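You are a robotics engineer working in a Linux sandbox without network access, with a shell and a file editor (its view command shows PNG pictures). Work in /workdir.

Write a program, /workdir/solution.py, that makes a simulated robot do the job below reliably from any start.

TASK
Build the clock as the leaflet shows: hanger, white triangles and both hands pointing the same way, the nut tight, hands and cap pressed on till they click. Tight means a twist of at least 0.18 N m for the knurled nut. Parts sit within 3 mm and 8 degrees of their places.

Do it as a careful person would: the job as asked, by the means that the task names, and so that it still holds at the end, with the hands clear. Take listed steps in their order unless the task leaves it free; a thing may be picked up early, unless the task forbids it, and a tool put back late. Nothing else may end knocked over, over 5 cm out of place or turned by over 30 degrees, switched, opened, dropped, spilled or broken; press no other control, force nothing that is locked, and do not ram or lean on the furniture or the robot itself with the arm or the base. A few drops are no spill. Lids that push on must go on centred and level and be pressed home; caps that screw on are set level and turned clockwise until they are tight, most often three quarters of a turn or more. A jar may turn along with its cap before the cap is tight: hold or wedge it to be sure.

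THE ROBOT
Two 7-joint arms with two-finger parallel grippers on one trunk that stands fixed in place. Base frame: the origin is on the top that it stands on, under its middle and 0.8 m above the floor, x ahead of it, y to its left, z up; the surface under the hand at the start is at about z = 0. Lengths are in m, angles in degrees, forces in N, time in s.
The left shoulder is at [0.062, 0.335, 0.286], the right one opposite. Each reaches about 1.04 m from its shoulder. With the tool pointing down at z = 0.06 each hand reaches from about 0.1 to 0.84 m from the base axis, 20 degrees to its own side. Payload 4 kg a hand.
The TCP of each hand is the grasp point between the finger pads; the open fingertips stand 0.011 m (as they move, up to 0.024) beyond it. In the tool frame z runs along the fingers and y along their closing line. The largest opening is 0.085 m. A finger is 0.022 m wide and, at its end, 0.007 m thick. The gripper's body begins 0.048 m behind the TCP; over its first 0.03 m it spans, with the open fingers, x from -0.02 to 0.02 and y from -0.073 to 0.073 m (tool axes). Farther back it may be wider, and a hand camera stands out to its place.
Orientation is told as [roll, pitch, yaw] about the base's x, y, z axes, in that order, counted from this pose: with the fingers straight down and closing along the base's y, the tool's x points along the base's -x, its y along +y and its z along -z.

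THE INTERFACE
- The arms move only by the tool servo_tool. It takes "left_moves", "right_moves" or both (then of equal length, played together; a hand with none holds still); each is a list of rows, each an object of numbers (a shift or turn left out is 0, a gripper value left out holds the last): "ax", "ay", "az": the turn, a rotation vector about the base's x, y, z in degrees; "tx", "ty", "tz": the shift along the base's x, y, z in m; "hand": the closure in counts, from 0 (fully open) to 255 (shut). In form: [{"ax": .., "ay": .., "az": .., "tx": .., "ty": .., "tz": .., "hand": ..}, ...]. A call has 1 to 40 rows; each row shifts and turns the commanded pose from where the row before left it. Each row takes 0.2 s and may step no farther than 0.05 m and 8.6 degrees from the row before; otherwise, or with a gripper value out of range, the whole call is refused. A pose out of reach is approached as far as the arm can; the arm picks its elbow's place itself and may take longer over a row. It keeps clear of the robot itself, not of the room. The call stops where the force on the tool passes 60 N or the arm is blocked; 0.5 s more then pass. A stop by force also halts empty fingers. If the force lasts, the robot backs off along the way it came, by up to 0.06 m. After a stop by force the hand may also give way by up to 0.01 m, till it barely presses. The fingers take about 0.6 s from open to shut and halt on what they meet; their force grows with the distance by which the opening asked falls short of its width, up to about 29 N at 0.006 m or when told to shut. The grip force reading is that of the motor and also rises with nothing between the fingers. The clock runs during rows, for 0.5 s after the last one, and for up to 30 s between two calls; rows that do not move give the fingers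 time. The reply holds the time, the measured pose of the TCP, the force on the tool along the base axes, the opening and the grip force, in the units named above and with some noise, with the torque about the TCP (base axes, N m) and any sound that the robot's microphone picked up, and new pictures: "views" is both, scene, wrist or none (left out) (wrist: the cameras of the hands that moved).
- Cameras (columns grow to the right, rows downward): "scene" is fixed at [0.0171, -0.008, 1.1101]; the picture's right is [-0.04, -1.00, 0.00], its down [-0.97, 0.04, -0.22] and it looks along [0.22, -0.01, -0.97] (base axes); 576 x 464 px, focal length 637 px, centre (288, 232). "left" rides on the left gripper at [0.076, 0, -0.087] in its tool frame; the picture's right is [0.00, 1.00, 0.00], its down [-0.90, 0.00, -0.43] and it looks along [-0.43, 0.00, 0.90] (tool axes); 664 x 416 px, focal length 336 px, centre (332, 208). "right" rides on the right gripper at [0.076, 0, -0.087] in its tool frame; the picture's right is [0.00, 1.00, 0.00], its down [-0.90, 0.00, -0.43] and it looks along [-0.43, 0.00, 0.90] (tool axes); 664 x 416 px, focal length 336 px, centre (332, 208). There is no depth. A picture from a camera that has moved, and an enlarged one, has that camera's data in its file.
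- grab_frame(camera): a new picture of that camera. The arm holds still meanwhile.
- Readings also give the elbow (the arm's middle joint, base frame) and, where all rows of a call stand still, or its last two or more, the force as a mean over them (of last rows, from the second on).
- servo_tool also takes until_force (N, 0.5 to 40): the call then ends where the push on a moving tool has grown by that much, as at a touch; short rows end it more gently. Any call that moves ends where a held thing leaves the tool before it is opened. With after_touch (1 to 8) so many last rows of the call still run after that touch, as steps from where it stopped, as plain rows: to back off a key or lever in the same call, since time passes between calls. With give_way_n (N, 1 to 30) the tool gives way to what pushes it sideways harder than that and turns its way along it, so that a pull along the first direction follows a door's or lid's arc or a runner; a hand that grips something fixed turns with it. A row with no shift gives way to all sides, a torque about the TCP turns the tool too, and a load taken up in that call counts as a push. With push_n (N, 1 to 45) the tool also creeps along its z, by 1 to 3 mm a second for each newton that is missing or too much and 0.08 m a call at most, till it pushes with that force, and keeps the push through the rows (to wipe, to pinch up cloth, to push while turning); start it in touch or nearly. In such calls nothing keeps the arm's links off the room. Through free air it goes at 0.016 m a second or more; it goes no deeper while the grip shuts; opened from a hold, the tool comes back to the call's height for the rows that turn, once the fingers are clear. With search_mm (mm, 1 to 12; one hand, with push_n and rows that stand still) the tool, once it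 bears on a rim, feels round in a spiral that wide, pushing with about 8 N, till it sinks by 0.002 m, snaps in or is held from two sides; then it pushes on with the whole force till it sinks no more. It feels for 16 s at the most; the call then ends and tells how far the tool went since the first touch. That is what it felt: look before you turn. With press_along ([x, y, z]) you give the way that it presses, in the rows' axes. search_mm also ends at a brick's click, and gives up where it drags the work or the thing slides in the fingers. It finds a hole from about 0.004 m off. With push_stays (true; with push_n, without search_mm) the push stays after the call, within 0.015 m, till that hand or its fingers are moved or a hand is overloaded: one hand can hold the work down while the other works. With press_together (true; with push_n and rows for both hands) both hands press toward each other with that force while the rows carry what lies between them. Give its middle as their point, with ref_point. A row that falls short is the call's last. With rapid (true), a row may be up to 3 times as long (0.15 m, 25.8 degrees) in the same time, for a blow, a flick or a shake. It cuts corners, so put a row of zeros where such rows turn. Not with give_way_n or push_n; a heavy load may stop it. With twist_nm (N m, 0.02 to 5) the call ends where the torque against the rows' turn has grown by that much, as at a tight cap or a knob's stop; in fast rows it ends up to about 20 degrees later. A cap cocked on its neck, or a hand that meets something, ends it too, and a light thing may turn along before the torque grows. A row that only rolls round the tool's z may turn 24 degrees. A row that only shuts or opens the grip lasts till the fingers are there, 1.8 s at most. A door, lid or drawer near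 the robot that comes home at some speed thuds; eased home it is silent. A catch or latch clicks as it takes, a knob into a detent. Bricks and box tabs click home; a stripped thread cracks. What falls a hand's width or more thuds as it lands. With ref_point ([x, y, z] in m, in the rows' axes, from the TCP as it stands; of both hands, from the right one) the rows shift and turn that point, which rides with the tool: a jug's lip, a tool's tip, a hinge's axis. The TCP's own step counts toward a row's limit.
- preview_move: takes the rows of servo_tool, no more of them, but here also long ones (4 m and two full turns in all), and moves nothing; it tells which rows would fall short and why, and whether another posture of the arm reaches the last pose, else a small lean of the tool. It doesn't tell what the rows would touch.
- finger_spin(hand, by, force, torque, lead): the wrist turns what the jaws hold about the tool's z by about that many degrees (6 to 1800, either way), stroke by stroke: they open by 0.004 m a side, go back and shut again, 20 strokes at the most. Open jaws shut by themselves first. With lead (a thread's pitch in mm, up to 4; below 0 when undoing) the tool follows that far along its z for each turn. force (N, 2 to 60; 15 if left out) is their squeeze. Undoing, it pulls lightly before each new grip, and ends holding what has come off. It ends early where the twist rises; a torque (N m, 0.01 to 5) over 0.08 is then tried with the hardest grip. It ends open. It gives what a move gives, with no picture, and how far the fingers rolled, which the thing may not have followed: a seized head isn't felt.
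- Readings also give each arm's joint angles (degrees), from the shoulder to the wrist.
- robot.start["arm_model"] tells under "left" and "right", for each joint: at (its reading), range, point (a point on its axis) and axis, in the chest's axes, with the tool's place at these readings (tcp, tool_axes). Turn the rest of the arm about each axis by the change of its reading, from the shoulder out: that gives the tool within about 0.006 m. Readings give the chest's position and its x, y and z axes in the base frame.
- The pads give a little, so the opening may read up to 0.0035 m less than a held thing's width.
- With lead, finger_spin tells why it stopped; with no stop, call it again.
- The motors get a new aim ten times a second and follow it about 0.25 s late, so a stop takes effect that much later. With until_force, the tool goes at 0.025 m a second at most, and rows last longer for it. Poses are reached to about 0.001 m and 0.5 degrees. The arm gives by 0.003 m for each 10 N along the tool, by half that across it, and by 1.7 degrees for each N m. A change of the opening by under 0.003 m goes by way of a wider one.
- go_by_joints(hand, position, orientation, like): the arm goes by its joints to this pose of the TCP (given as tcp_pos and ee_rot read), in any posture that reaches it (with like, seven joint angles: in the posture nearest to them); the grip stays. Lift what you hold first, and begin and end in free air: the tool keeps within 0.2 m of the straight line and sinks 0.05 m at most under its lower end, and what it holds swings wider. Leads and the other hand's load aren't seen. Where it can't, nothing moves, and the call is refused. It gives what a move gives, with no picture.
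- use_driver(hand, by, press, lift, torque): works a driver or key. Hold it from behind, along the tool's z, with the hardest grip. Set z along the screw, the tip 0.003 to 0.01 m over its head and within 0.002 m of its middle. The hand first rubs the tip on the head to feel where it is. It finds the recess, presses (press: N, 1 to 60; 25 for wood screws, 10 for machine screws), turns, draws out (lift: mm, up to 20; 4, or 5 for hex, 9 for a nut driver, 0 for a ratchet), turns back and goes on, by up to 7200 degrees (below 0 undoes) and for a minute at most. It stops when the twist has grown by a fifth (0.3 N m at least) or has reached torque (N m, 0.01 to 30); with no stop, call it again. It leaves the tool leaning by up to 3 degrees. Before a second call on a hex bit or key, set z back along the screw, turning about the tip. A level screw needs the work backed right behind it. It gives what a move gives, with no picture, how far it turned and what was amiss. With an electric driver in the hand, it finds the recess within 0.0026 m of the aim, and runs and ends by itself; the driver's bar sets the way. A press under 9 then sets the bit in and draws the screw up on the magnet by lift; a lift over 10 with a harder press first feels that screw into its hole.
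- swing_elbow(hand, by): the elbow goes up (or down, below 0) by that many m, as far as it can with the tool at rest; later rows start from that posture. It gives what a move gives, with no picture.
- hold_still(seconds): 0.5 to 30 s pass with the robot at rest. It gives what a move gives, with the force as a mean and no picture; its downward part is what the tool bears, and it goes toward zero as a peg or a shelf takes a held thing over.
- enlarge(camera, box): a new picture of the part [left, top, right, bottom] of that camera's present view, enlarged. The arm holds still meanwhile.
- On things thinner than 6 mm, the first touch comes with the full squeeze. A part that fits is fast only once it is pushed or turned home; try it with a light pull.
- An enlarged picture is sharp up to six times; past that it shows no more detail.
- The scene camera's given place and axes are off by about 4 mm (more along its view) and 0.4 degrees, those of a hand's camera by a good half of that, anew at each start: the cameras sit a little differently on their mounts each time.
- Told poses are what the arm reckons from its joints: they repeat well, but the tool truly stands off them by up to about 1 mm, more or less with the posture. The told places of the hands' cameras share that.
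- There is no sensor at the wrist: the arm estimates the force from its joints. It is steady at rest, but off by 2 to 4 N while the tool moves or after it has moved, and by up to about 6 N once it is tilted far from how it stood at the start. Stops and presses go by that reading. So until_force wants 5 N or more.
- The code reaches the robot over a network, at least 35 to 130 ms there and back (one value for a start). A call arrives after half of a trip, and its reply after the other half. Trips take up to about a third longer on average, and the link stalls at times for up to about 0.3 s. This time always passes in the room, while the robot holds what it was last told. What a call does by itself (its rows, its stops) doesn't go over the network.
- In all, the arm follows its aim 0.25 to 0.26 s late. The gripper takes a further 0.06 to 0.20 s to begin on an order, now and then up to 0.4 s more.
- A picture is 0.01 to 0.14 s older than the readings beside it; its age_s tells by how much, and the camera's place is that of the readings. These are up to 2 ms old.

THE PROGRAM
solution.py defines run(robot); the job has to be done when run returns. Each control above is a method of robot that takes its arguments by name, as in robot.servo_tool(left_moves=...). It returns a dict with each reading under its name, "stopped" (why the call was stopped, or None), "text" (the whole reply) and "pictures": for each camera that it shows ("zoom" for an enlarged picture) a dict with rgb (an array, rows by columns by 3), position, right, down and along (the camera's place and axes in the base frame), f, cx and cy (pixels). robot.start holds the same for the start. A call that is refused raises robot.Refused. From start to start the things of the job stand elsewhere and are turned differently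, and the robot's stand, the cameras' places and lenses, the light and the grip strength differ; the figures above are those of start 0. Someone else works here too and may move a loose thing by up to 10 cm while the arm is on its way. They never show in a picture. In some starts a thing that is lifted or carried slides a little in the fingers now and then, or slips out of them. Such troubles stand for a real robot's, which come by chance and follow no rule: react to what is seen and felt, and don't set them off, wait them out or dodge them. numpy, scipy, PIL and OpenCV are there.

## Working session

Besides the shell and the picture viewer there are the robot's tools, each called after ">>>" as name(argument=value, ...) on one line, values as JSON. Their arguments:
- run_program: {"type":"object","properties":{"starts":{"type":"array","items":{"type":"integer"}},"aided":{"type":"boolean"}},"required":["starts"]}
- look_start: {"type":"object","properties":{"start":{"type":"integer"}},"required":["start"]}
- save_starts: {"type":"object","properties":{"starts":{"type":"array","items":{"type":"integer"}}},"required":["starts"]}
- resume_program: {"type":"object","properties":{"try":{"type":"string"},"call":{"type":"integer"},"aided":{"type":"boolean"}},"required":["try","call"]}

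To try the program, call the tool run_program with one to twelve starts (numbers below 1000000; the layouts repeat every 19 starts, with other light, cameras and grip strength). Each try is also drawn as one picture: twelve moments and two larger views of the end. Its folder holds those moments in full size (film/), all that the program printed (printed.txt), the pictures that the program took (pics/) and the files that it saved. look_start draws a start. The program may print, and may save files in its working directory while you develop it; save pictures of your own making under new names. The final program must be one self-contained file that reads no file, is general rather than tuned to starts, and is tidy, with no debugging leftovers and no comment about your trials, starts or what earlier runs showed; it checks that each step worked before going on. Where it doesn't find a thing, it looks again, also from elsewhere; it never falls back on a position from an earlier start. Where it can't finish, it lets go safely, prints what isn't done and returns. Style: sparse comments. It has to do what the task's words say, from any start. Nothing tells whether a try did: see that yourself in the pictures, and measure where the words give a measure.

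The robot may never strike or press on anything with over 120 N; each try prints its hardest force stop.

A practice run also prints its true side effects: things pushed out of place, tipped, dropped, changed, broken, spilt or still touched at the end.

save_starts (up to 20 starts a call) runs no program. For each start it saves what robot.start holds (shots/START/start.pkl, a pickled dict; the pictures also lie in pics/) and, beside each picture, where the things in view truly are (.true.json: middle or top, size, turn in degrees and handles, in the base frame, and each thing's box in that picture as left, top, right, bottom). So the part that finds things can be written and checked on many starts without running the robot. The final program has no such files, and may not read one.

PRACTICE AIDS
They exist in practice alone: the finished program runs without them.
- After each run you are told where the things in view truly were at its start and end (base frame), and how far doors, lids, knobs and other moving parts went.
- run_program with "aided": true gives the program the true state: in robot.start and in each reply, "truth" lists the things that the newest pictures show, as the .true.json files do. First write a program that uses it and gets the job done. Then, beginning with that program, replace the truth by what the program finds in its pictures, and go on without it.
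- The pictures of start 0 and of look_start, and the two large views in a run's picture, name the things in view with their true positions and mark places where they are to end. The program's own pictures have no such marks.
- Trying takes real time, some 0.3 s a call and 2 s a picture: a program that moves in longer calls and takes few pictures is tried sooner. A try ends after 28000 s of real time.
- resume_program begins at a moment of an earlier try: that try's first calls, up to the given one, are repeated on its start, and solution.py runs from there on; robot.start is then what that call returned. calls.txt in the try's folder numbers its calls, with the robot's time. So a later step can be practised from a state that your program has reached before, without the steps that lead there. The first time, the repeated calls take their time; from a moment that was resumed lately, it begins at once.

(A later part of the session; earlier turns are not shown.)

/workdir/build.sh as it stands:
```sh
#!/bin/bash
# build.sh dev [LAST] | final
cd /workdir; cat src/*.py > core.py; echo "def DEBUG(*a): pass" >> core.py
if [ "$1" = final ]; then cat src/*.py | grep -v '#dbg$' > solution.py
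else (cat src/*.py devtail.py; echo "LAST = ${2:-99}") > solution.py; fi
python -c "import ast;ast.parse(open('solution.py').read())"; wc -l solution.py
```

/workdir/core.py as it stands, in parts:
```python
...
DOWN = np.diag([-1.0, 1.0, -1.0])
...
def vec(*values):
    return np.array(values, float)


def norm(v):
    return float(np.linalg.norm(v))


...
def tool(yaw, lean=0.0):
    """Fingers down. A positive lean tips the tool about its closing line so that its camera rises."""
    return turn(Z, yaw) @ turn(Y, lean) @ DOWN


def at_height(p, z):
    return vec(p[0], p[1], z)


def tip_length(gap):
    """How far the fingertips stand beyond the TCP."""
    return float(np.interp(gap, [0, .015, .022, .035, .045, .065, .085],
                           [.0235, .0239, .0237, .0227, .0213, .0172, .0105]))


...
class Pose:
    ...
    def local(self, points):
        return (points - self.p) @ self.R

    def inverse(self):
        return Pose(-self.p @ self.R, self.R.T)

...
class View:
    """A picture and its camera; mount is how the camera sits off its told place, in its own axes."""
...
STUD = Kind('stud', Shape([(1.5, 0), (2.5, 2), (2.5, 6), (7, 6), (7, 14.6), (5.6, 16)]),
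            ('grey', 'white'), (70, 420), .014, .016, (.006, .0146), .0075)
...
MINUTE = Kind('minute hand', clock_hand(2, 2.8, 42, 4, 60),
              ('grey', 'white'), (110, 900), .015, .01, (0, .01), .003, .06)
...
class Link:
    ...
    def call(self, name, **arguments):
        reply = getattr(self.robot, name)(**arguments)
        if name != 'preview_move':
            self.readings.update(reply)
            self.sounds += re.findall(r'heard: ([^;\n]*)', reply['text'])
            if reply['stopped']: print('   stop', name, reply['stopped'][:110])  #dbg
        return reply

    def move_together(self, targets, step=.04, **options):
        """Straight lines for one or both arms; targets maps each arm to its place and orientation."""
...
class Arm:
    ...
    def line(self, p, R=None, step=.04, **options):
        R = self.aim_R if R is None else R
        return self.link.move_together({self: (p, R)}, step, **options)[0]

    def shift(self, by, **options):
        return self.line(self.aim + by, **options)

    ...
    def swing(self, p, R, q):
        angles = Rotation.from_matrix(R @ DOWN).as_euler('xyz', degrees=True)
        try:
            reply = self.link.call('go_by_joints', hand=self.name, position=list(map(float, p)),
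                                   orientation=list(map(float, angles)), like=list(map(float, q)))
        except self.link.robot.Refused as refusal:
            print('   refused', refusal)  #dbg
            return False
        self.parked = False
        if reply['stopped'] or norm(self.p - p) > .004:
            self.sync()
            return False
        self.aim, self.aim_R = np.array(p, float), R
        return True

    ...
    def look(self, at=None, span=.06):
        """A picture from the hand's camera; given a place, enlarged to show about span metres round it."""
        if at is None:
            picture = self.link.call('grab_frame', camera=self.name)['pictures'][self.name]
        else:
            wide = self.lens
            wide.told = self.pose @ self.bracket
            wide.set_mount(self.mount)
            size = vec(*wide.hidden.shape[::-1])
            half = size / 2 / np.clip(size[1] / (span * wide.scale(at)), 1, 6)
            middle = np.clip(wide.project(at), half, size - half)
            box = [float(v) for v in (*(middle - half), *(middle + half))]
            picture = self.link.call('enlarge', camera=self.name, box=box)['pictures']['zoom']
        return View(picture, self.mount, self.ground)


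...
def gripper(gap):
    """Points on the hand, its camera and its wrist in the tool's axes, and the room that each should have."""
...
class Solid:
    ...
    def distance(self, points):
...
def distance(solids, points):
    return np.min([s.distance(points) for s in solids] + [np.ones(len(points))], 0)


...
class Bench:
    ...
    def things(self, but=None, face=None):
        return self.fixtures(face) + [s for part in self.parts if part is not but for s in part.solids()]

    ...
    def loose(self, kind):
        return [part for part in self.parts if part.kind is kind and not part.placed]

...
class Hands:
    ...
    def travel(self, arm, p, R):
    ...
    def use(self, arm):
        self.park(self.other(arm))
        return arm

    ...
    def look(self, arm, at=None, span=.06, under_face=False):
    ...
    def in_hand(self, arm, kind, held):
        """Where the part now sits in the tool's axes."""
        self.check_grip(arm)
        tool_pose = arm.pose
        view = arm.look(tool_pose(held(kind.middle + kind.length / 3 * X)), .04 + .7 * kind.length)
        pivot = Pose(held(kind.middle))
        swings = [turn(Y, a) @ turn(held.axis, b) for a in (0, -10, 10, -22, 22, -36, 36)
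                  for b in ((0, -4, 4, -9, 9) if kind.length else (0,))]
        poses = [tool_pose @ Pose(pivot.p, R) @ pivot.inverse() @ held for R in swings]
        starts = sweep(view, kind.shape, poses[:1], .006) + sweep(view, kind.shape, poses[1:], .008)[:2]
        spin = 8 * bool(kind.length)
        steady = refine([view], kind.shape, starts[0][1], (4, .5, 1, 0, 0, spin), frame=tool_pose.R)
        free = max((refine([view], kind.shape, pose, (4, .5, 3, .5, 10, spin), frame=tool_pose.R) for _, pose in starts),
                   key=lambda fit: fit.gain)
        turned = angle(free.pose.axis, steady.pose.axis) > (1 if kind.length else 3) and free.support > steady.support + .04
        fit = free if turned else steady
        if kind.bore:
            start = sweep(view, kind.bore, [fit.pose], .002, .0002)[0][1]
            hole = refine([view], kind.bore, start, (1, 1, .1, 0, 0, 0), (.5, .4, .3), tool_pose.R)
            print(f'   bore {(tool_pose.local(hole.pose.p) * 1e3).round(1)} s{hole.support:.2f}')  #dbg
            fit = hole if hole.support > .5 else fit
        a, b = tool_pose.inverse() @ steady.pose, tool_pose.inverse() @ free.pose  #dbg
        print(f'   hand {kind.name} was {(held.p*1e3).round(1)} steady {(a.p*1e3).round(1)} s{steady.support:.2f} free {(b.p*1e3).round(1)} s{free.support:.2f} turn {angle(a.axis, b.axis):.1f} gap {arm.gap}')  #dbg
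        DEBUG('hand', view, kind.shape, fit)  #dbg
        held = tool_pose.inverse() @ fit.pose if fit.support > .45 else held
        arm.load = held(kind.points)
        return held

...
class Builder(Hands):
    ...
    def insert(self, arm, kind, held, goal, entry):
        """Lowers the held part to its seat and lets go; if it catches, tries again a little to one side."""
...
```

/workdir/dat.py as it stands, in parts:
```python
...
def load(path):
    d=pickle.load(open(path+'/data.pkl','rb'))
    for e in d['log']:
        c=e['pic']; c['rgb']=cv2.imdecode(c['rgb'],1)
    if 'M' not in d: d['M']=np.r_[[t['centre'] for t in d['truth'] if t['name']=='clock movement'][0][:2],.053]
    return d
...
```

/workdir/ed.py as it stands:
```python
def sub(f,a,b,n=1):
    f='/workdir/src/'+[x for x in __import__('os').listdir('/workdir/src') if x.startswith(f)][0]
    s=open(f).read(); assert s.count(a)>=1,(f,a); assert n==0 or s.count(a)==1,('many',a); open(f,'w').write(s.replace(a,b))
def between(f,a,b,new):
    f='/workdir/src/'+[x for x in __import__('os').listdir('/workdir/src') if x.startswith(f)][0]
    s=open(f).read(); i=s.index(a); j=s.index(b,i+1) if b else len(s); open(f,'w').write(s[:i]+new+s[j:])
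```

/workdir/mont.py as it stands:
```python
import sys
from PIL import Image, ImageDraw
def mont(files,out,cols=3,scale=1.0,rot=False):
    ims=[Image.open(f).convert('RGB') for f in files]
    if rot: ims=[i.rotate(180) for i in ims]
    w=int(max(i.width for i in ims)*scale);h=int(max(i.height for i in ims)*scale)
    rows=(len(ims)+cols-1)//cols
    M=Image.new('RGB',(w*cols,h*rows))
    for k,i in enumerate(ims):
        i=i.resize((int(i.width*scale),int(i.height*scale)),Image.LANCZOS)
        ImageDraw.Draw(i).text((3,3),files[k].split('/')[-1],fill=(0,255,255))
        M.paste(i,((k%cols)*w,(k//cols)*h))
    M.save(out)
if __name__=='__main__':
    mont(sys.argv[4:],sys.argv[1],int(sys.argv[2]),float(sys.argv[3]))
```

```bash
cd /workdir; cat > lg.sh <<'E'
#!/bin/bash
# lg.sh RUN START [from-pattern] [n]
grep -v -e '   scan' -e 'force on the tool changed' /workdir/runs/$1_start$2/log.txt | sed -n "/${3:-.}/,\$p" | cut -c1-170 | head -${4:-40}
E
chmod +x lg.sh; ./lg.sh 020 10 'DONE find' 32; echo; ./lg.sh 020 12 'DONE hanger' 22; echo; ./lg.sh 020 5 'DONE rubber' 30; grep -c scan runs/020*/log.txt; grep -h ' part ' runs/020_start12/log.txt
```

```text
DONE finding the parts 74.2 114 cpu 6
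  grasp hanger right cost 1.0 direct True slant 0 yaw 90 open 0.037 p [ 0.4533 -0.0136  0.0385]
   spot hanger [ 0.4519 -0.0175  0.017 ] s0.95 t0
  grasp hanger right cost 0.9 direct True slant 0 yaw 90 open 0.037 p [ 0.4519 -0.0135  0.0385]
   spot hanger [ 0.452  -0.0174  0.017 ] s0.96 t0
   gripped gap 0.0241 force 21.7 at [-0.0001 -0.0006 -0.    ]
   bore [-3.9 -0.6 21.8] s0.92
   hand hanger was [-3.4  0.  21.6] steady [-3.8 -0.3 21.8] s0.80 free [-4.4 -0.4 22.7] s0.84 turn 1.8 gap 0.0241
   shaft [-0.01  0.28 -0.  ] yaw 0.03 s0.83
   bore [-5.  -0.9 21.6] s0.75
   hand hanger was [-3.9 -0.6 21.8] steady [-4.8 -1.2 22.8] s0.73 free [-5.2 -1.2 21.6] s0.88 turn 3.2 gap 0.0241
   insert (0, 0) short 2.8 rise 1.7 off [ 1.07 -0.07] F [ 0.2 -1.9  1.4] []
the hanger slipped out of the right hand
  grasp hanger left cost 1.8 direct True slant 0 yaw -0 open 0.037 p [0.3779 0.0411 0.0775]
   spot hanger [0.3817 0.0411 0.053 ] s0.79 t0
  grasp hanger left cost 1.8 direct True slant 0 yaw -0 open 0.037 p [0.3777 0.0411 0.0775]
   spot hanger [0.3818 0.0409 0.053 ] s0.77 t0
   gripped gap 0.0241 force 20.8 at [-0.0005 -0.0004 -0.0032]
   bore [ 3.8 -0.8 22.2] s0.58
   hand hanger was [ 4.5 -0.  21.3] steady [ 3.6 -0.4 22.2] s0.79 free [ 3.5 -0.4 22.4] s0.80 turn 0.1 gap 0.0241
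   shaft [-0.38  0.33 -0.01] yaw -0.15 s0.83
   bore [ 2.3  0.4 23.8] s0.54
   hand hanger was [ 3.8 -0.8 22.2] steady [ 3.9  0.2 23.1] s0.73 free [ 3.2  0.2 23.8] s0.82 turn 1.5 gap 0.0241
   insert (0, 0) short 0.5 rise 0.0 off [1.44 0.72] F [-1.6  0.7  0.7] []
  confirm hanger off [-0.2 -0.  -3.2] yaw -0.2 tilt 0.1 s0.73
  grasp hanger left cost 4.1 direct True slant 0 yaw 180 open 0.037 p [0.3376 0.0408 0.0774]
   spot hanger [0.3333 0.0413 0.053 ] s0.65 t0
  grasp hanger left cost 4.1 direct True slant 0 yaw 180 open 0.037 p [0.3373 0.0413 0.0774]
   spot hanger [0.3335 0.0406 0.053 ] s0.69 t0
   gripped gap 0.0168 force 1.7 at [-0.0012 -0.0015  0.0017]
  grasp hanger left cost 4.1 direct True slant 0 yaw -180 open 0.037 p [0.3375 0.0406 0.0774]
   spot hanger [0.3335 0.04   0.053 ] s0.65 t0

DONE hanger 116.0 192 cpu 9
  grasp rubber washer right cost 0.5 direct True slant 0 yaw 160 open 0.047 p [0.2171 0.0196 0.0393]
   spot rubber washer [0.2164 0.0213 0.017 ] s0.83 t0
  grasp rubber washer right cost 0.9 direct True slant 0 yaw 160 open 0.047 p [0.2192 0.0202 0.0393]
   spot rubber washer [0.2166 0.021  0.017 ] s0.75 t0
   gripped gap 0.032 force 3.1 at [-0.0002  0.0011  0.0008]
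   bore [-0.6  0.6 22.6] s0.77
   hand rubber washer was [ 2.4 -0.  23.1] steady [-0.4  0.6 22.6] s0.63 free [-0.9  0.6 23.1] s0.66 turn 1.4 gap 0.032
   shaft [-0.9  -0.01 -0.  ] yaw 0.19 s0.81
   bore [-0.3  0.9 22.1] s0.68
   hand rubber washer was [-0.6  0.6 22.6] steady [-0.3  0.9 22.1] s0.61 free [-1.1  0.9 23.1] s0.62 turn 1.6 gap 0.032
   stop servo_tool stopped in row 1 (right hand): the held thing left the tool; the commanded pose is now the measured one
   insert (0, 0) short -0.9 rise 0.0 off [-0.53 -0.92] F [0.3 0.3 0.4] []
the rubber washer slipped out of the right hand
Traceback (most recent call last):
  File "solution.py", line 1822, in run
    try: step()
         ~~~~^^
  File "solution.py", line 1377, in <lambda>
    ('rubber washer', lambda: self.stack(RUBBER, .055, BUSH_TOP)),
                              ~~~~~~~~~~^^^^^^^^^^^^^^^^^^^^^^^^
  File "solution.py", line 1470, in stack

DONE rubber washer 187.1 301 cpu 11
  grasp stud right cost 0.8 direct True slant 0 yaw -80 open 0.027 p [ 0.357  -0.1582  0.0404]
   spot stud [ 0.3577 -0.1607  0.009 ] s0.93 t0
  grasp stud right cost 0.0 direct True slant 0 yaw -80 open 0.027 p [ 0.3577 -0.1607  0.0404]
   spot stud [ 0.3579 -0.1606  0.009 ] s0.90 t0
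   gripped gap 0.0141 force 30.8 at [-0.0001  0.0002 -0.0001]
   hand stud was [ 0.2  0.  31.3] steady [-0.  -0.2 31.8] s0.76 free [-0.2 -0.1 32.1] s0.77 turn 0.1 gap 0.0141
   hand stud was [-0.  -0.2 31.8] steady [-0.1 -0.1 32.3] s0.77 free [-0.  -0.1 32.6] s0.79 turn 1.4 gap 0.0141
  set down stud [ 0.3951 -0.199   0.0094] tilt 0 short 0.0009
  grasp cap right cost 0.5 direct True slant 0 yaw -100 open 0.026 p [0.298  0.0408 0.0343]
   spot cap [0.2985 0.0402 0.009 ] s0.98 t0
  grasp cap right cost 0.2 direct True slant 0 yaw -100 open 0.026 p [0.2985 0.0402 0.0344]
   spot cap [0.2988 0.0402 0.009 ] s0.98 t0
   gripped gap 0.0132 force 41.5 at [ 0.0006 -0.0005 -0.0007]
   hand cap was [-0.5 -0.  24.7] steady [-0.2 -0.6 24. ] s0.72 free [ 0.1 -0.5 22.6] s0.77 turn 10.2 gap 0.0132
   hand cap was [ 0.1 -0.5 22.6] steady [ 0.3  0.5 22.4] s0.75 free [ 0.4  0.5 22.2] s0.75 turn 0.1 gap 0.0132
  set down cap [0.2536 0.0792 0.0125] tilt 0 short -0.0005
Traceback (most recent call last):
  File "solution.py", line 1822, in run
    try: step()
         ~~~~^^
  File "solution.py", line 1446, in clear_the_way
    self.move_aside(covered[0])
    ~~~~~~~~~~~~~~~^^^^^^^^^^^^
  File "solution.py", line 1343, in move_aside
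    if taken := self.pick(part):
                ~~~~~~~~~^^^^^^
  File "solution.py", line 1247, in pick
    return self.make_room(part)
           ~~~~~~~~~~~~~~^^^^^^
runs/020_start10/log.txt:26
runs/020_start12/log.txt:85
runs/020_start5/log.txt:16
runs/020_start6/log.txt:18
  part hanger [ 0.4527 -0.1192  0.017 ] 0 1.0
  part rubber washer [0.2171 0.0196 0.017 ] 0 1.0
  part steel washer [ 0.2169 -0.0454  0.017 ] 0 1.0
  part minute hand [ 0.1116 -0.0448  0.    ] 0 0.79
  part hour hand [ 0.0173  0.1038 -0.    ] 0 0.81
  part stud [ 0.1281 -0.1625 -0.    ] 0 0.87
  part stud [ 0.2128 -0.1808  0.009 ] 0 0.86
  part cap [ 0.134   0.0131 -0.    ] 0 0.98
  part knurled nut [0.3033 0.0569 0.009 ] 0 0.85
  part stud [ 0.4282 -0.0391  0.009 ] 0 0.9
  part stud [ 0.4452 -0.1974  0.009 ] 0 0.76
```

```bash
cd /workdir; cat > /tmp/c.py <<'E'
import pickle,glob,numpy as np,sys
np.set_printoptions(precision=2,suppress=True)
for f in sorted(glob.glob(sys.argv[1]+'/dbg/*hand.pkl'))[:8]:
    d=pickle.load(open(f,'rb')); p,R=d['told']; print(f[-12:],(d['pose'][0]-p)@R*1e3, np.degrees((R.T@d['pose'][1])[:,0]), p.round(4))
E
python /tmp/c.py runs/020_start10;python /tmp/c.py runs/020_start5; D=runs/020_start10/dbg; python mont.py v/m.png 2 0.9 $D/003_hand.jpg $D/005_hand.jpg $(ls runs/020_start5/dbg/*hand.jpg | tail -2)
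```

```text
003_hand.pkl [ -0.04  25.93 132.74] [ -0.23 -51.72 -24.64] [0.45 0.06 0.22]
005_hand.pkl [  0.26  25.85 132.71] [ -0.06 -52.98 -21.82] [0.36 0.01 0.23]
008_hand.pkl [ -0.52  18.16 128.68] [ 0.39 51.65 24.78] [0.45 0.04 0.25]
010_hand.pkl [  0.12  18.91 131.32] [ 0.11 52.31 23.37] [0.31 0.07 0.23]
003_hand.pkl [  0.3   19.28 128.75] [-0.13 51.73 24.63] [ 0.45 -0.19  0.22]
005_hand.pkl [  0.15  20.19 133.58] [-0.33 52.71 22.48] [ 0.31 -0.03  0.23]
011_hand.pkl [  0.46  21.33 131.62] [53.9  17.59  8.24] [0.19 0.09 0.22]
015_hand.pkl [  0.17  21.07 133.87] [ 0.09 51.77 24.56] [ 0.19 -0.1   0.21]
017_hand.pkl [  0.07  20.47 133.77] [ 0.08 51.76 24.57] [ 0.31 -0.06  0.23]
021_hand.pkl [  0.15  18.15 140.45] [-56.41  -9.03  -4.4 ] [ 0.37 -0.24  0.22]
022_hand.pkl [  0.17  18.21 140.81] [-56.4   -9.09  -4.42] [ 0.4  -0.28  0.23]
025_hand.pkl [  0.25  22.13 132.02] [-56.46   9.45   2.48] [ 0.29 -0.04  0.21]
```

View /workdir/v/m.png

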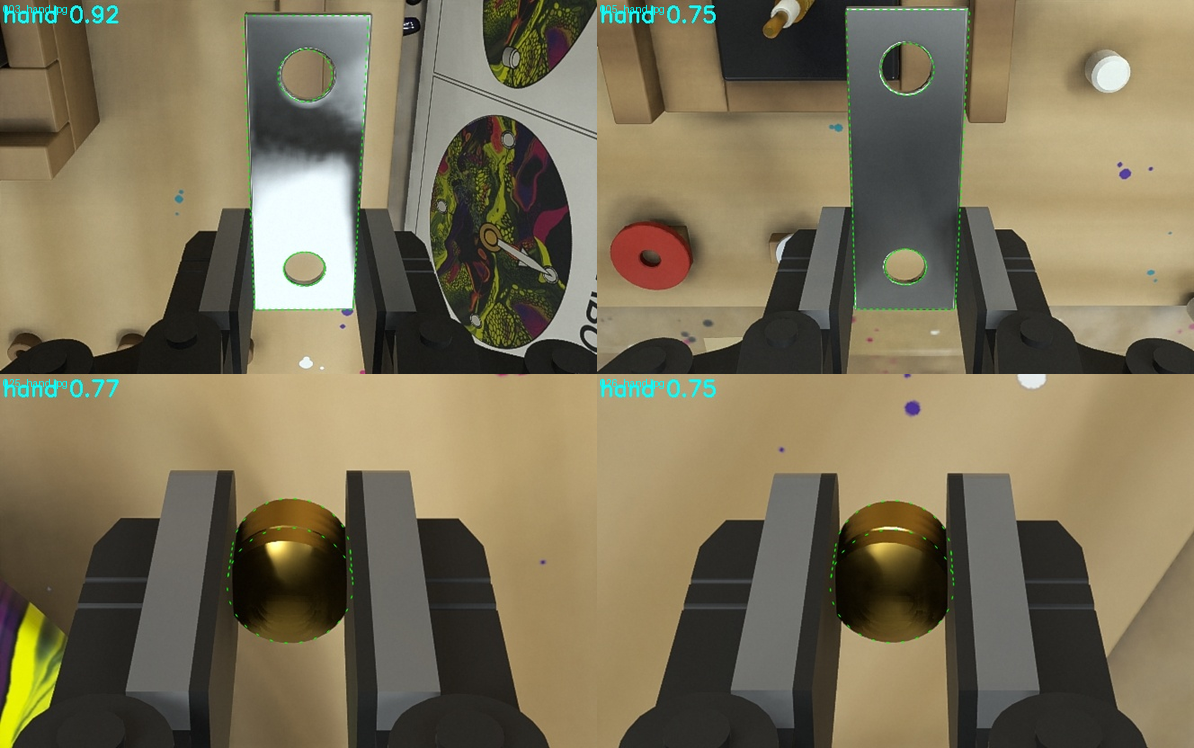

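```bash
cd /workdir; sed -n '108,135p' runs/020_start10/calls.txt | cut -c1-220; ls runs/020_start10 runs/020_start10/pics | head -30; grep -n "enlarge" dev.py | head
```

```text
108 165.9 s servo_tool
109 167.9 s servo_tool
110 168.9 s servo_tool
111 169.9 s servo_tool
112 171.1 s servo_tool
113 172.3 s servo_tool
114 172.4 s enlarge
115 174.2 s servo_tool
116 177.6 s servo_tool
117 177.7 s enlarge
118 178.9 s servo_tool
119 179.0 s preview_move
120 180.2 s servo_tool
121 180.3 s enlarge
122 181.5 s servo_tool
123 183.1 s servo_tool
124 183.9 s servo_tool
125 185.3 s servo_tool
126 186.9 s servo_tool
127 188.1 s servo_tool
128 189.6 s servo_tool
129 190.5 s servo_tool
130 193.9 s servo_tool
131 194.0 s enlarge
132 195.3 s servo_tool
133 195.4 s preview_move
134 196.6 s servo_tool
135 196.7 s enlarge
runs/020_start10:
calls.txt
dbg
film
film.png
log.txt
pics
printed.txt
solution.py
state_1_74.2.pkl

runs/020_start10/pics:
000_left.json
000_left.png
000_right.json
000_right.png
000_scene.json
000_scene.png
006_left.json
006_left.png
007_zoom.json
007_zoom.png
008_zoom.json
008_zoom.png
010_zoom.json
010_zoom.png
013_zoom.json
013_zoom.png
016_zoom.json
016_zoom.png
61:    def zoom(s,c,box): return s.call('enlarge',camera=c,box=[float(b) for b in box])['pictures']['zoom']
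```

```bash
cd /workdir; cp solution.py /tmp/sol_keep.py; cat > solution.py <<'E'
import numpy as np
def run(robot):
    def show(t,r):
        pic=list(r.get('pictures',{}).values())
        print(t,r.get('clock'),r.get('left_tcp_pos'),r.get('left_ee_rot'),[np.round(p['position'],4).tolist() for p in pic],[p.get('age_s') for p in pic])
    for d in (1,-1):
        r=robot.servo_tool(left_moves=[{'tx':-.03*d,'ty':.02*d,'az':7*d}]*4); show('move',r)
        for i in range(3):
            r=robot.enlarge(camera='left',box=[100,100,400,300]); show('enl',r)
        if d>0: print(list(r.keys()), r['text'])
        show('grab',robot.grab_frame(camera='left'))
        for i in range(2): show('hold',robot.hold_still(seconds=.5))
        show('enl',robot.enlarge(camera='left',box=[100,100,400,300]))
E
```

```text
(no output)
```

>>> resume_program(try="020_start6", call=1)

```text
start 6: the program ran to its end; ended at 10 s after 16 calls; force stops 0; side effects: none; picture: runs/021_start6/film.png
truly, at the start (base frame, m): clock hanger middle [0.453, -0.045, 0.018], turned 0.0 degrees; rubber washer middle [0.217, 0.07, 0.019], turned -90.0 degrees; poured clock face middle [0.4, 0.19, 0.062], turned -90.0 degrees; steel washer middle [0.217, 0.005, 0.018], turned -90.0 degrees; hour stud middle [0.474, -0.141, 0.017], turned -20.0 degrees; hour stud middle [0.351, -0.126, 0.017], turned 14.0 degrees; hour stud middle [0.269, 0.13, 0.017], turned 97.0 degrees; hour stud middle [0.351, 0.086, 0.017], turned -78.0 degrees; knurled nut middle [0.182, -0.11, 0.014], turned 151.0 degrees; hour hand middle [0.129, -0.055, 0.005], turned 99.0 degrees; minute hand middle [0.146, 0.201, 0.005], turned -125.0 degrees; centre cap middle [0.377, -0.213, 0.015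], turned -4.0 degrees; clock leaflet middle [0.595, 0.05, 0.133], turned -90.0 degrees; clock kit board middle [0.335, 0.04, 0.03], turned -90.0 degrees; clock movement middle [0.335, -0.01, 0.07], turned -90.0 degrees; cup of magenta paint middle [0.416, -0.272, 0.024], turned -90.0 degrees
truly, at the end (base frame, m): clock hanger middle [0.453, -0.045, 0.018], turned 0.0 degrees; rubber washer middle [0.217, 0.07, 0.019], turned -90.0 degrees; poured clock face middle [0.4, 0.19, 0.062], turned -90.0 degrees; steel washer middle [0.217, 0.005, 0.018], turned -90.0 degrees; hour stud middle [0.474, -0.141, 0.017], turned -20.0 degrees; hour stud middle [0.351, -0.126, 0.017], turned 14.0 degrees; hour stud middle [0.269, 0.13, 0.017], turned 97.0 degrees; hour stud middle [0.351, 0.086, 0.017], turned -78.0 degrees; knurled nut middle [0.182, -0.11, 0.014], turned 151.0 degrees; hour hand middle [0.129, -0.055, 0.005], turned 99.0 degrees; minute hand middle [0.146, 0.201, 0.005], turned -125.0 degrees; centre cap middle [0.377, -0.213, 0.015], turned -4.0 degrees; clock leaflet middle [0.595, 0.05, 0.133], turned -90.0 degrees; cup of magenta paint middle [0.416, -0.272, 0.024], turned -90.0 degrees; clock movement middle [0.335, -0.01, 0.07], turned -90.0 degrees; cup of white paint middle [0.328, -0.286, 0.024], turned -50.0 degrees
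move 2.9 [0.31, 0.2424, 0.3596] [-0.3, 0.0, 28.2] [] []
enl None None None [[0.2434, 0.207, 0.4464]] [0.037]
enl None None None [[0.2435, 0.2069, 0.4464]] [0.023]
enl None None None [[0.2436, 0.2068, 0.4464]] [0.047]
['stopped', 'text', '2.08 times; it has an f, cx and cy of its own', 'pictures'] 2.08 times; it has an f, cx and cy of its own
grab None None None [[0.2436, 0.2068, 0.4464]] [0.046]
hold 4.4 [0.3105, 0.242, 0.3596] [-0.2, 0.1, 28.0] [] []
hold 5.5 [0.3105, 0.242, 0.3596] [-0.2, 0.1, 28.0] [] []
enl None None None [[0.2438, 0.2068, 0.4464]] [0.046]
move 7.2 [0.4303, 0.1617, 0.36] [-0.2, 0.1, -0.1] [] []
enl None None None [[0.3544, 0.1621, 0.4466]] [0.017]
enl None None None [[0.3544, 0.1622, 0.4465]] [0.027]
enl None None None [[0.3543, 0.1623, 0.4465]] [0.027]
grab None None None [[0.3543, 0.1623, 0.4465]] [0.017]
hold 8.6 [0.4297, 0.1621, 0.3599] [-0.2, 0.0, 0.0] [] []
hold 9.7 [0.4297, 0.1621, 0.3598] [-0.2, 0.0, 0.0] [] []
enl None None None [[0.3542, 0.1623, 0.4465]] [0.016]
```

```bash
cd /workdir; python - <<'E'
from ed import *
sub('c_arm','''        return View(picture, self.mount, self.ground)
''','''        view = View(picture, self.mount, self.ground)
        settled = view.told @ self.bracket.inverse()
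        self.link.readings[self.name + '_tcp_pos'] = settled.p
        self.link.readings[self.name + '_ee_rot'] = angles_of(settled.R)
        return view
''')
sub('c_arm','''        angles = Rotation.from_matrix(R @ DOWN).as_euler('xyz', degrees=True)
''','')
sub('c_arm',"orientation=list(map(float, angles))","orientation=angles_of(R)")
sub('a_base','''def at_height(''','''def angles_of(R):
    return Rotation.from_matrix(R @ DOWN).as_euler('xyz', degrees=True).tolist()


def at_height(''')
sub('e_hands','''        tool_pose = arm.pose
        view = arm.look(tool_pose(held(kind.middle + kind.length / 3 * X)), .04 + .7 * kind.length)
        pivot = Pose(held(kind.middle))
''','''        view = arm.look(arm.pose(held(kind.middle + kind.length / 3 * X)), .04 + .7 * kind.length)
        tool_pose, pivot = arm.pose, Pose(held(kind.middle))
''')
E
cat src/*.py > solution.py; cat >> solution.py <<'E'
def DEBUG(*a): pass
def run(robot):
    h=Builder(robot); np.set_printoptions(precision=2,suppress=True,linewidth=200)
    h.link.move_together({arm: (at_height(arm.p, max(arm.p[2], .36)), arm.R) for arm in h.arms})
    for arm in h.arms:
        h.use(arm)
        for yaw,mode in ((0,0),(90*arm.side,1),(180,2),(180,0),(90*arm.side,2),(0,1)):
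            p=vec(.33,-.02,.17); R=tool(yaw); h.travel(arm,at_height(p,.3)+vec(.04,0,0),R); arm.line(p+.025*Z)
            out=[]; fix=np.zeros(3)
            for back in ((.006,.003,0),(.008,.005,.003,.0015,0),(.006,.003,0))[mode]:
                arm.line(p+back*Z+fix,step=.04 if mode==0 else .001 if back<.0055 else .01)
                e=p+back*Z-arm.p; out.append(e*1e3); fix+=.8*e*(1,1,0)
            h.link.call('hold_still',seconds=.5); out.append((p-arm.p)*1e3); print(arm.name,yaw,mode,*out)
            out=[]
            for k in range(4):
                arm.shift(-.003*Z,step=.0012,until_force=6); out.append((p-.003*(k+1)*Z-arm.p)*1e3)
            arm.shift(-.012*Z,step=.003,until_force=6); out.append((p-.024*Z-arm.p)*1e3)
            print('       ',*out,arm.force); arm.line(at_height(p,.3))
E
```

```text
(no output)
```

>>> run_program(starts=[12])

```text
start 12: the program ran to its end; ended at 240 s after 155 calls; force stops 0; side effects: none; picture: runs/022_start12/film.png
truly, at the start (base frame, m): clock hanger middle [0.453, -0.095, 0.018], turned 0.0 degrees; rubber washer middle [0.217, 0.02, 0.019], turned -90.0 degrees; poured clock face middle [0.4, 0.14, 0.062], turned -90.0 degrees; steel washer middle [0.217, -0.045, 0.018], turned -90.0 degrees; hour stud middle [0.129, -0.163, 0.008], turned -1.0 degrees; hour stud middle [0.446, -0.2, 0.017], turned -31.0 degrees; hour stud middle [0.428, -0.039, 0.017], turned 84.0 degrees; hour stud middle [0.214, -0.181, 0.017], turned 162.0 degrees; knurled nut middle [0.303, 0.057, 0.014], turned 144.0 degrees; hour hand middle [0.02, 0.119, 0.005], turned -10.0 degrees; minute hand middle [0.123, -0.069, 0.005], turned -155.0 degrees; centre cap middle [0.134, 0.013, 0.006],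 turned -167.0 degrees; clock movement middle [0.335, -0.06, 0.07], turned -90.0 degrees; clock kit board middle [0.335, -0.01, 0.03], turned -90.0 degrees; clock leaflet middle [0.595, 0.0, 0.133], turned -90.0 degrees; cup of magenta paint middle [0.416, -0.322, 0.024], turned -90.0 degrees
truly, at the end (base frame, m): clock hanger middle [0.453, -0.095, 0.018], turned 0.0 degrees; rubber washer middle [0.217, 0.02, 0.019], turned -90.0 degrees; poured clock face middle [0.4, 0.14, 0.062], turned -90.0 degrees; steel washer middle [0.217, -0.045, 0.018], turned -90.0 degrees; hour stud middle [0.129, -0.163, 0.008], turned -1.0 degrees; hour stud middle [0.446, -0.2, 0.017], turned -31.0 degrees; hour stud middle [0.428, -0.039, 0.017], turned 84.0 degrees; hour stud middle [0.214, -0.181, 0.017], turned 162.0 degrees; knurled nut middle [0.303, 0.057, 0.014], turned 144.0 degrees; hour hand middle [0.02, 0.119, 0.005], turned -10.0 degrees; minute hand middle [0.123, -0.069, 0.005], turned -155.0 degrees; centre cap middle [0.134, 0.013, 0.006], turned -167.0 degrees; clock movement middle [0.335, -0.06, 0.07], turned -90.0 degrees; clock kit board middle [0.335, -0.01, 0.03], turned -90.0 degrees; wet coaster middle [0.295, 0.455, 0.063], turned 110.0 degrees; yoghurt pot middle [0.295, 0.455, 0.03], turned 30.0 degrees
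left 0 0 [-0.2 -0.1  0.4] [-0.4 -0.1 -0.3] [-0.2 -0.1  0. ] [-0.3  0.  -0.2]
        [-0.1  0.  -0.4] [-0.2 -0.1 -0.1] [0.7 0.4 0.4] [ 0.1  0.4 -0.3] [-0.2  0.2 -0.4] [ 0.3 -1.3  0.5]
left 90 1 [-0.7  0.   0. ] [ 0.3 -0.1  0.2] [-0.1  0.3  0.6] [-0.1  0.2 -0.1] [-0.2 -0.5  0.1] [-0.1 -0.5  0.1]
        [-0.3  0.   1.4] [-0.6  0.   0.7] [-0.1 -0.2  0.2] [-0.3 -0.4  0.5] [-0.6 -0.2  0.6] [-0.1 -1.   0.6]
left 180 2 [-1.2  0.   0.5] [-0.1 -0.1  0.6] [ 0.  -0.1  0.7] [0.  0.  0.5]
        [-0.2  0.1  1.7] [0.  0.4 1.4] [-0.1  0.2  0.6] [-0.5  0.4  1. ] [-0.3 -0.2  1.4] [ 0.3 -1.8  0.2]
left 180 0 [-1.4  0.2  1.1] [-0.1  0.4  0.9] [ 0.  -0.6  1. ] [-0.1 -0.6  0.8]
        [-0.4 -0.3  0.9] [-0.2 -0.6  1.6] [-0.4 -0.2  1.1] [-0.6 -0.2  1.3] [-0.7 -0.6  1.4] [ 0.2 -1.  -0.6]
left 90 2 [-1.7  0.   1.4] [-0.5 -0.1  1.4] [0.  0.1 1.4] [0.  0.1 1.2]
        [-0.3  0.4  1.1] [-0.2  0.1  1.4] [-0.2  0.2  1.9] [-0.3 -0.1  1.3] [-0.5  0.1  1.1] [-0.1 -0.6  0.9]
left 0 1 [-2.2 -0.3  1.4] [-0.3  0.1  1.7] [-0.3  0.1  2. ] [-0.3  0.2  1.6] [-0.3  0.2  2. ] [-0.3  0.2  1.8]
        [0.2 0.3 1.6] [0.  0.3 2.1] [0.1 0.1 2.1] [0.1 0.2 2.2] [ 0.1 -0.1  2.6] [0.2 0.  0.6]
right 0 0 [-0.5 -0.1 -0.7] [ 0.5 -0.1 -0.6] [-0.8 -0.3 -0.6] [-0.9 -0.2 -0.8]
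        [-0.6 -0.7  0.1] [-0.6 -0.5 -0.9] [ 0.  -0.5 -0.2] [-0.4 -0.7 -0.3] [-0.3  0.1 -0.3] [-0.2 -0.1  0.2]
right -90 1 [-0.1  0.  -0.8] [ 0.1  0.2 -0.9] [ 0.1 -0.8 -0.8] [ 0.   0.1 -0.3] [ 0.2 -0.1 -0.8] [ 0.2 -0.1 -0.9]
        [-0.2 -0.1 -0.1] [0.  0.1 0.1] [ 0.  -0.1  0.3] [-0.1  0.1 -0.6] [ 0.1 -0.4 -0.3] [ 0.2 -0.6 -0.1]
right 180 2 [-0.1  0.2  0. ] [-0.4  0.1  0. ] [ 0.4  0.1 -0.1] [ 0.3  0.1 -0.2]
        [ 0.2 -0.4 -0.7] [ 0.2 -0.2  0.2] [0.3 0.2 0.4] [ 0.1 -0.3  0.3] [0.4 0.1 0.2] [ 0.3 -0.4  1.4]
right 180 0 [-0.2  0.1  0.1] [ 0.2  0.  -0.1] [0.1 0.  0. ] [ 0.   0.  -0.1]
        [-0.2  0.  -0.4] [0.  0.2 0. ] [-0.2  0.1  0.6] [-0.1  0.1 -0.4] [-0.5 -0.3  0.2] [ 0.6 -1.   0.3]
right -90 2 [-0.3 -0.2  0. ] [-0.4 -0.1  0.2] [ 0.3 -0.4 -0.2] [ 0.3 -0.4 -0.3]
        [ 0.3 -0.2  0.7] [ 0.1 -0.1  0.2] [0.2 0.1 0.8] [-0.1 -0.2 -0.3] [ 0.4 -0.7  0.2] [ 0.8 -0.7 -0.4]
right 0 1 [ 0.2 -0.1  0.5] [-0.5 -0.3  0.8] [-0.4 -0.4  1.1] [ 0.8 -0.2  0.4] [-0.5  0.4  1.2] [-0.5  0.4  1. ]
        [-0.6  0.2  0.6] [-0.3  0.6  0.6] [-0.7  0.4  1.3] [-0.3  0.6  0.5] [-0.2  0.4  1.1] [ 0.3 -1.1  0.9]
```

```bash
cd /workdir; ./build.sh dev 8; cat > st.py <<'E'
import sys,pickle,glob; sys.path.insert(0,'/workdir')
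import core; from core import *
np.set_printoptions(precision=4,suppress=True,linewidth=200)
class U(pickle.Unpickler):
    def persistent_load(s,k): return None if k=='robot' else getattr(core,k)
def state(run,i): return U(open(glob.glob(f'/workdir/runs/{run}/state_{i}_*.pkl')[0],'rb')).load()
E
cat > /tmp/b.py <<'E'
import sys; sys.path.insert(0,'/workdir')
from st import *
def why(b,part,top=7):
    kind=part.kind; c=part.pose(vec(0,0,np.mean(kind.grip))); S=b.things(part); out=[]
    print(kind.name,b.frame.local(c))
    for spin in range(0,360,10):
     for lean in (0,15,-15,30,-30,45,-45,60,-60):
      R=part.pose.R@tool(spin,lean); best=[]
      for x in (0,.006,-.006):
        pose=Pose(c-R@vec(x,0,tip_length(kind.width)+(.0005 if lean==0 else -.002)),R); pts,room=gripper(kind.width+.007); P=pose(pts)
        d=[(s.distance(P)-room).min() for s in S]; i=np.argmin(d); j=np.argmin(S[i].distance(P)-room)
        best.append((round(d[i],4),spin,lean,x,int(i),str(pts[j].round(3)),round(distance(S,np.linspace(c + .012 * Z, c - .07 * R[:, 2], 8)).min(),4)))
      out.append(max(best))
    for o in sorted(out)[::-1][:top]: print('  ',*o)
    print('  direct',*max(o for o in out if o[2]==0))
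h=state('020_start5',3); why(h.bench,h.bench.loose(MINUTE)[0])
h=state('020_start6',3); b=h.bench; p=min(b.loose(STUD),key=lambda p:norm(p.middle-vec(.35,.086,0))); why(b,p)
for q in ((.017,.077),(.009,.08)):
    p.pose=b.frame@Pose(vec(*q,.009)); why(b,p,4)
E
python /tmp/b.py
```

```text
1836 solution.py
minute hand [0.0635 0.0405 0.014 ]
   0.0011 270 30 -0.006 26 [ 0.014 -0.027 -0.008] 0.0225
   0.0009 290 15 0 26 [ 0.02  -0.031 -0.014] 0.0225
   0.0009 110 -15 0 26 [-0.02   0.031 -0.014] 0.0225
   0.0004 280 15 0.006 11 [-0.02   0.066 -0.042] 0.0225
   0.0 100 -15 -0.006 12 [ 0.095  0.03  -0.071] 0.0225
   -0.0014 240 15 0.006 26 [ 0.01  -0.031 -0.014] 0.0225
   -0.0014 60 -15 -0.006 26 [-0.01   0.031 -0.014] 0.0225
  direct -0.0025 300 0 0.006 0 [ 0.02   0.024 -0.014] 0.0225
stud [0.0153 0.0967 0.0193]
   -0.0006 160 60 -0.006 11 [ 0.02  -0.03  -0.014] 0.0327
   -0.0008 340 -60 -0.006 11 [-0.02   0.066 -0.042] 0.0327
   -0.0015 350 0 -0.006 11 [ 0.     0.03  -0.014] 0.0183
   -0.0015 320 0 -0.006 11 [ 0.02   0.024 -0.014] 0.0183
   -0.0015 310 0 -0.006 11 [ 0.02   0.024 -0.014] 0.0183
   -0.0015 300 0 0 11 [ 0.02   0.017 -0.014] 0.0183
   -0.0015 290 0 0 11 [ 0.02   0.017 -0.014] 0.0183
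  direct -0.0015 350 0 -0.006 11 [ 0.     0.03  -0.014] 0.0183
stud [0.017  0.077  0.0193]
   -0.0017 250 -15 -0.006 11 [ 0.02   0.01  -0.034] 0.014
   -0.0017 70 15 0.006 11 [-0.02  -0.01  -0.034] 0.014
   -0.0021 270 0 -0.006 5 [-0.02   0.01  -0.014] 0.014
   -0.0021 90 0 0.006 5 [ 0.02  -0.01  -0.014] 0.014
  direct -0.0021 270 0 -0.006 5 [-0.02   0.01  -0.014] 0.014
stud [0.009  0.08   0.0193]
   -0.0015 270 0 -0.006 11 [ 0.02   0.03  -0.014] 0.017
   -0.0015 90 0 0.006 11 [-0.02  -0.03  -0.014] 0.017
   -0.0017 250 -15 -0.006 11 [ 0.02   0.01  -0.034] 0.017
   -0.0017 70 15 0.006 11 [-0.02  -0.01  -0.034] 0.017
  direct -0.0015 270 0 -0.006 11 [ 0.02   0.03  -0.014] 0.017
```

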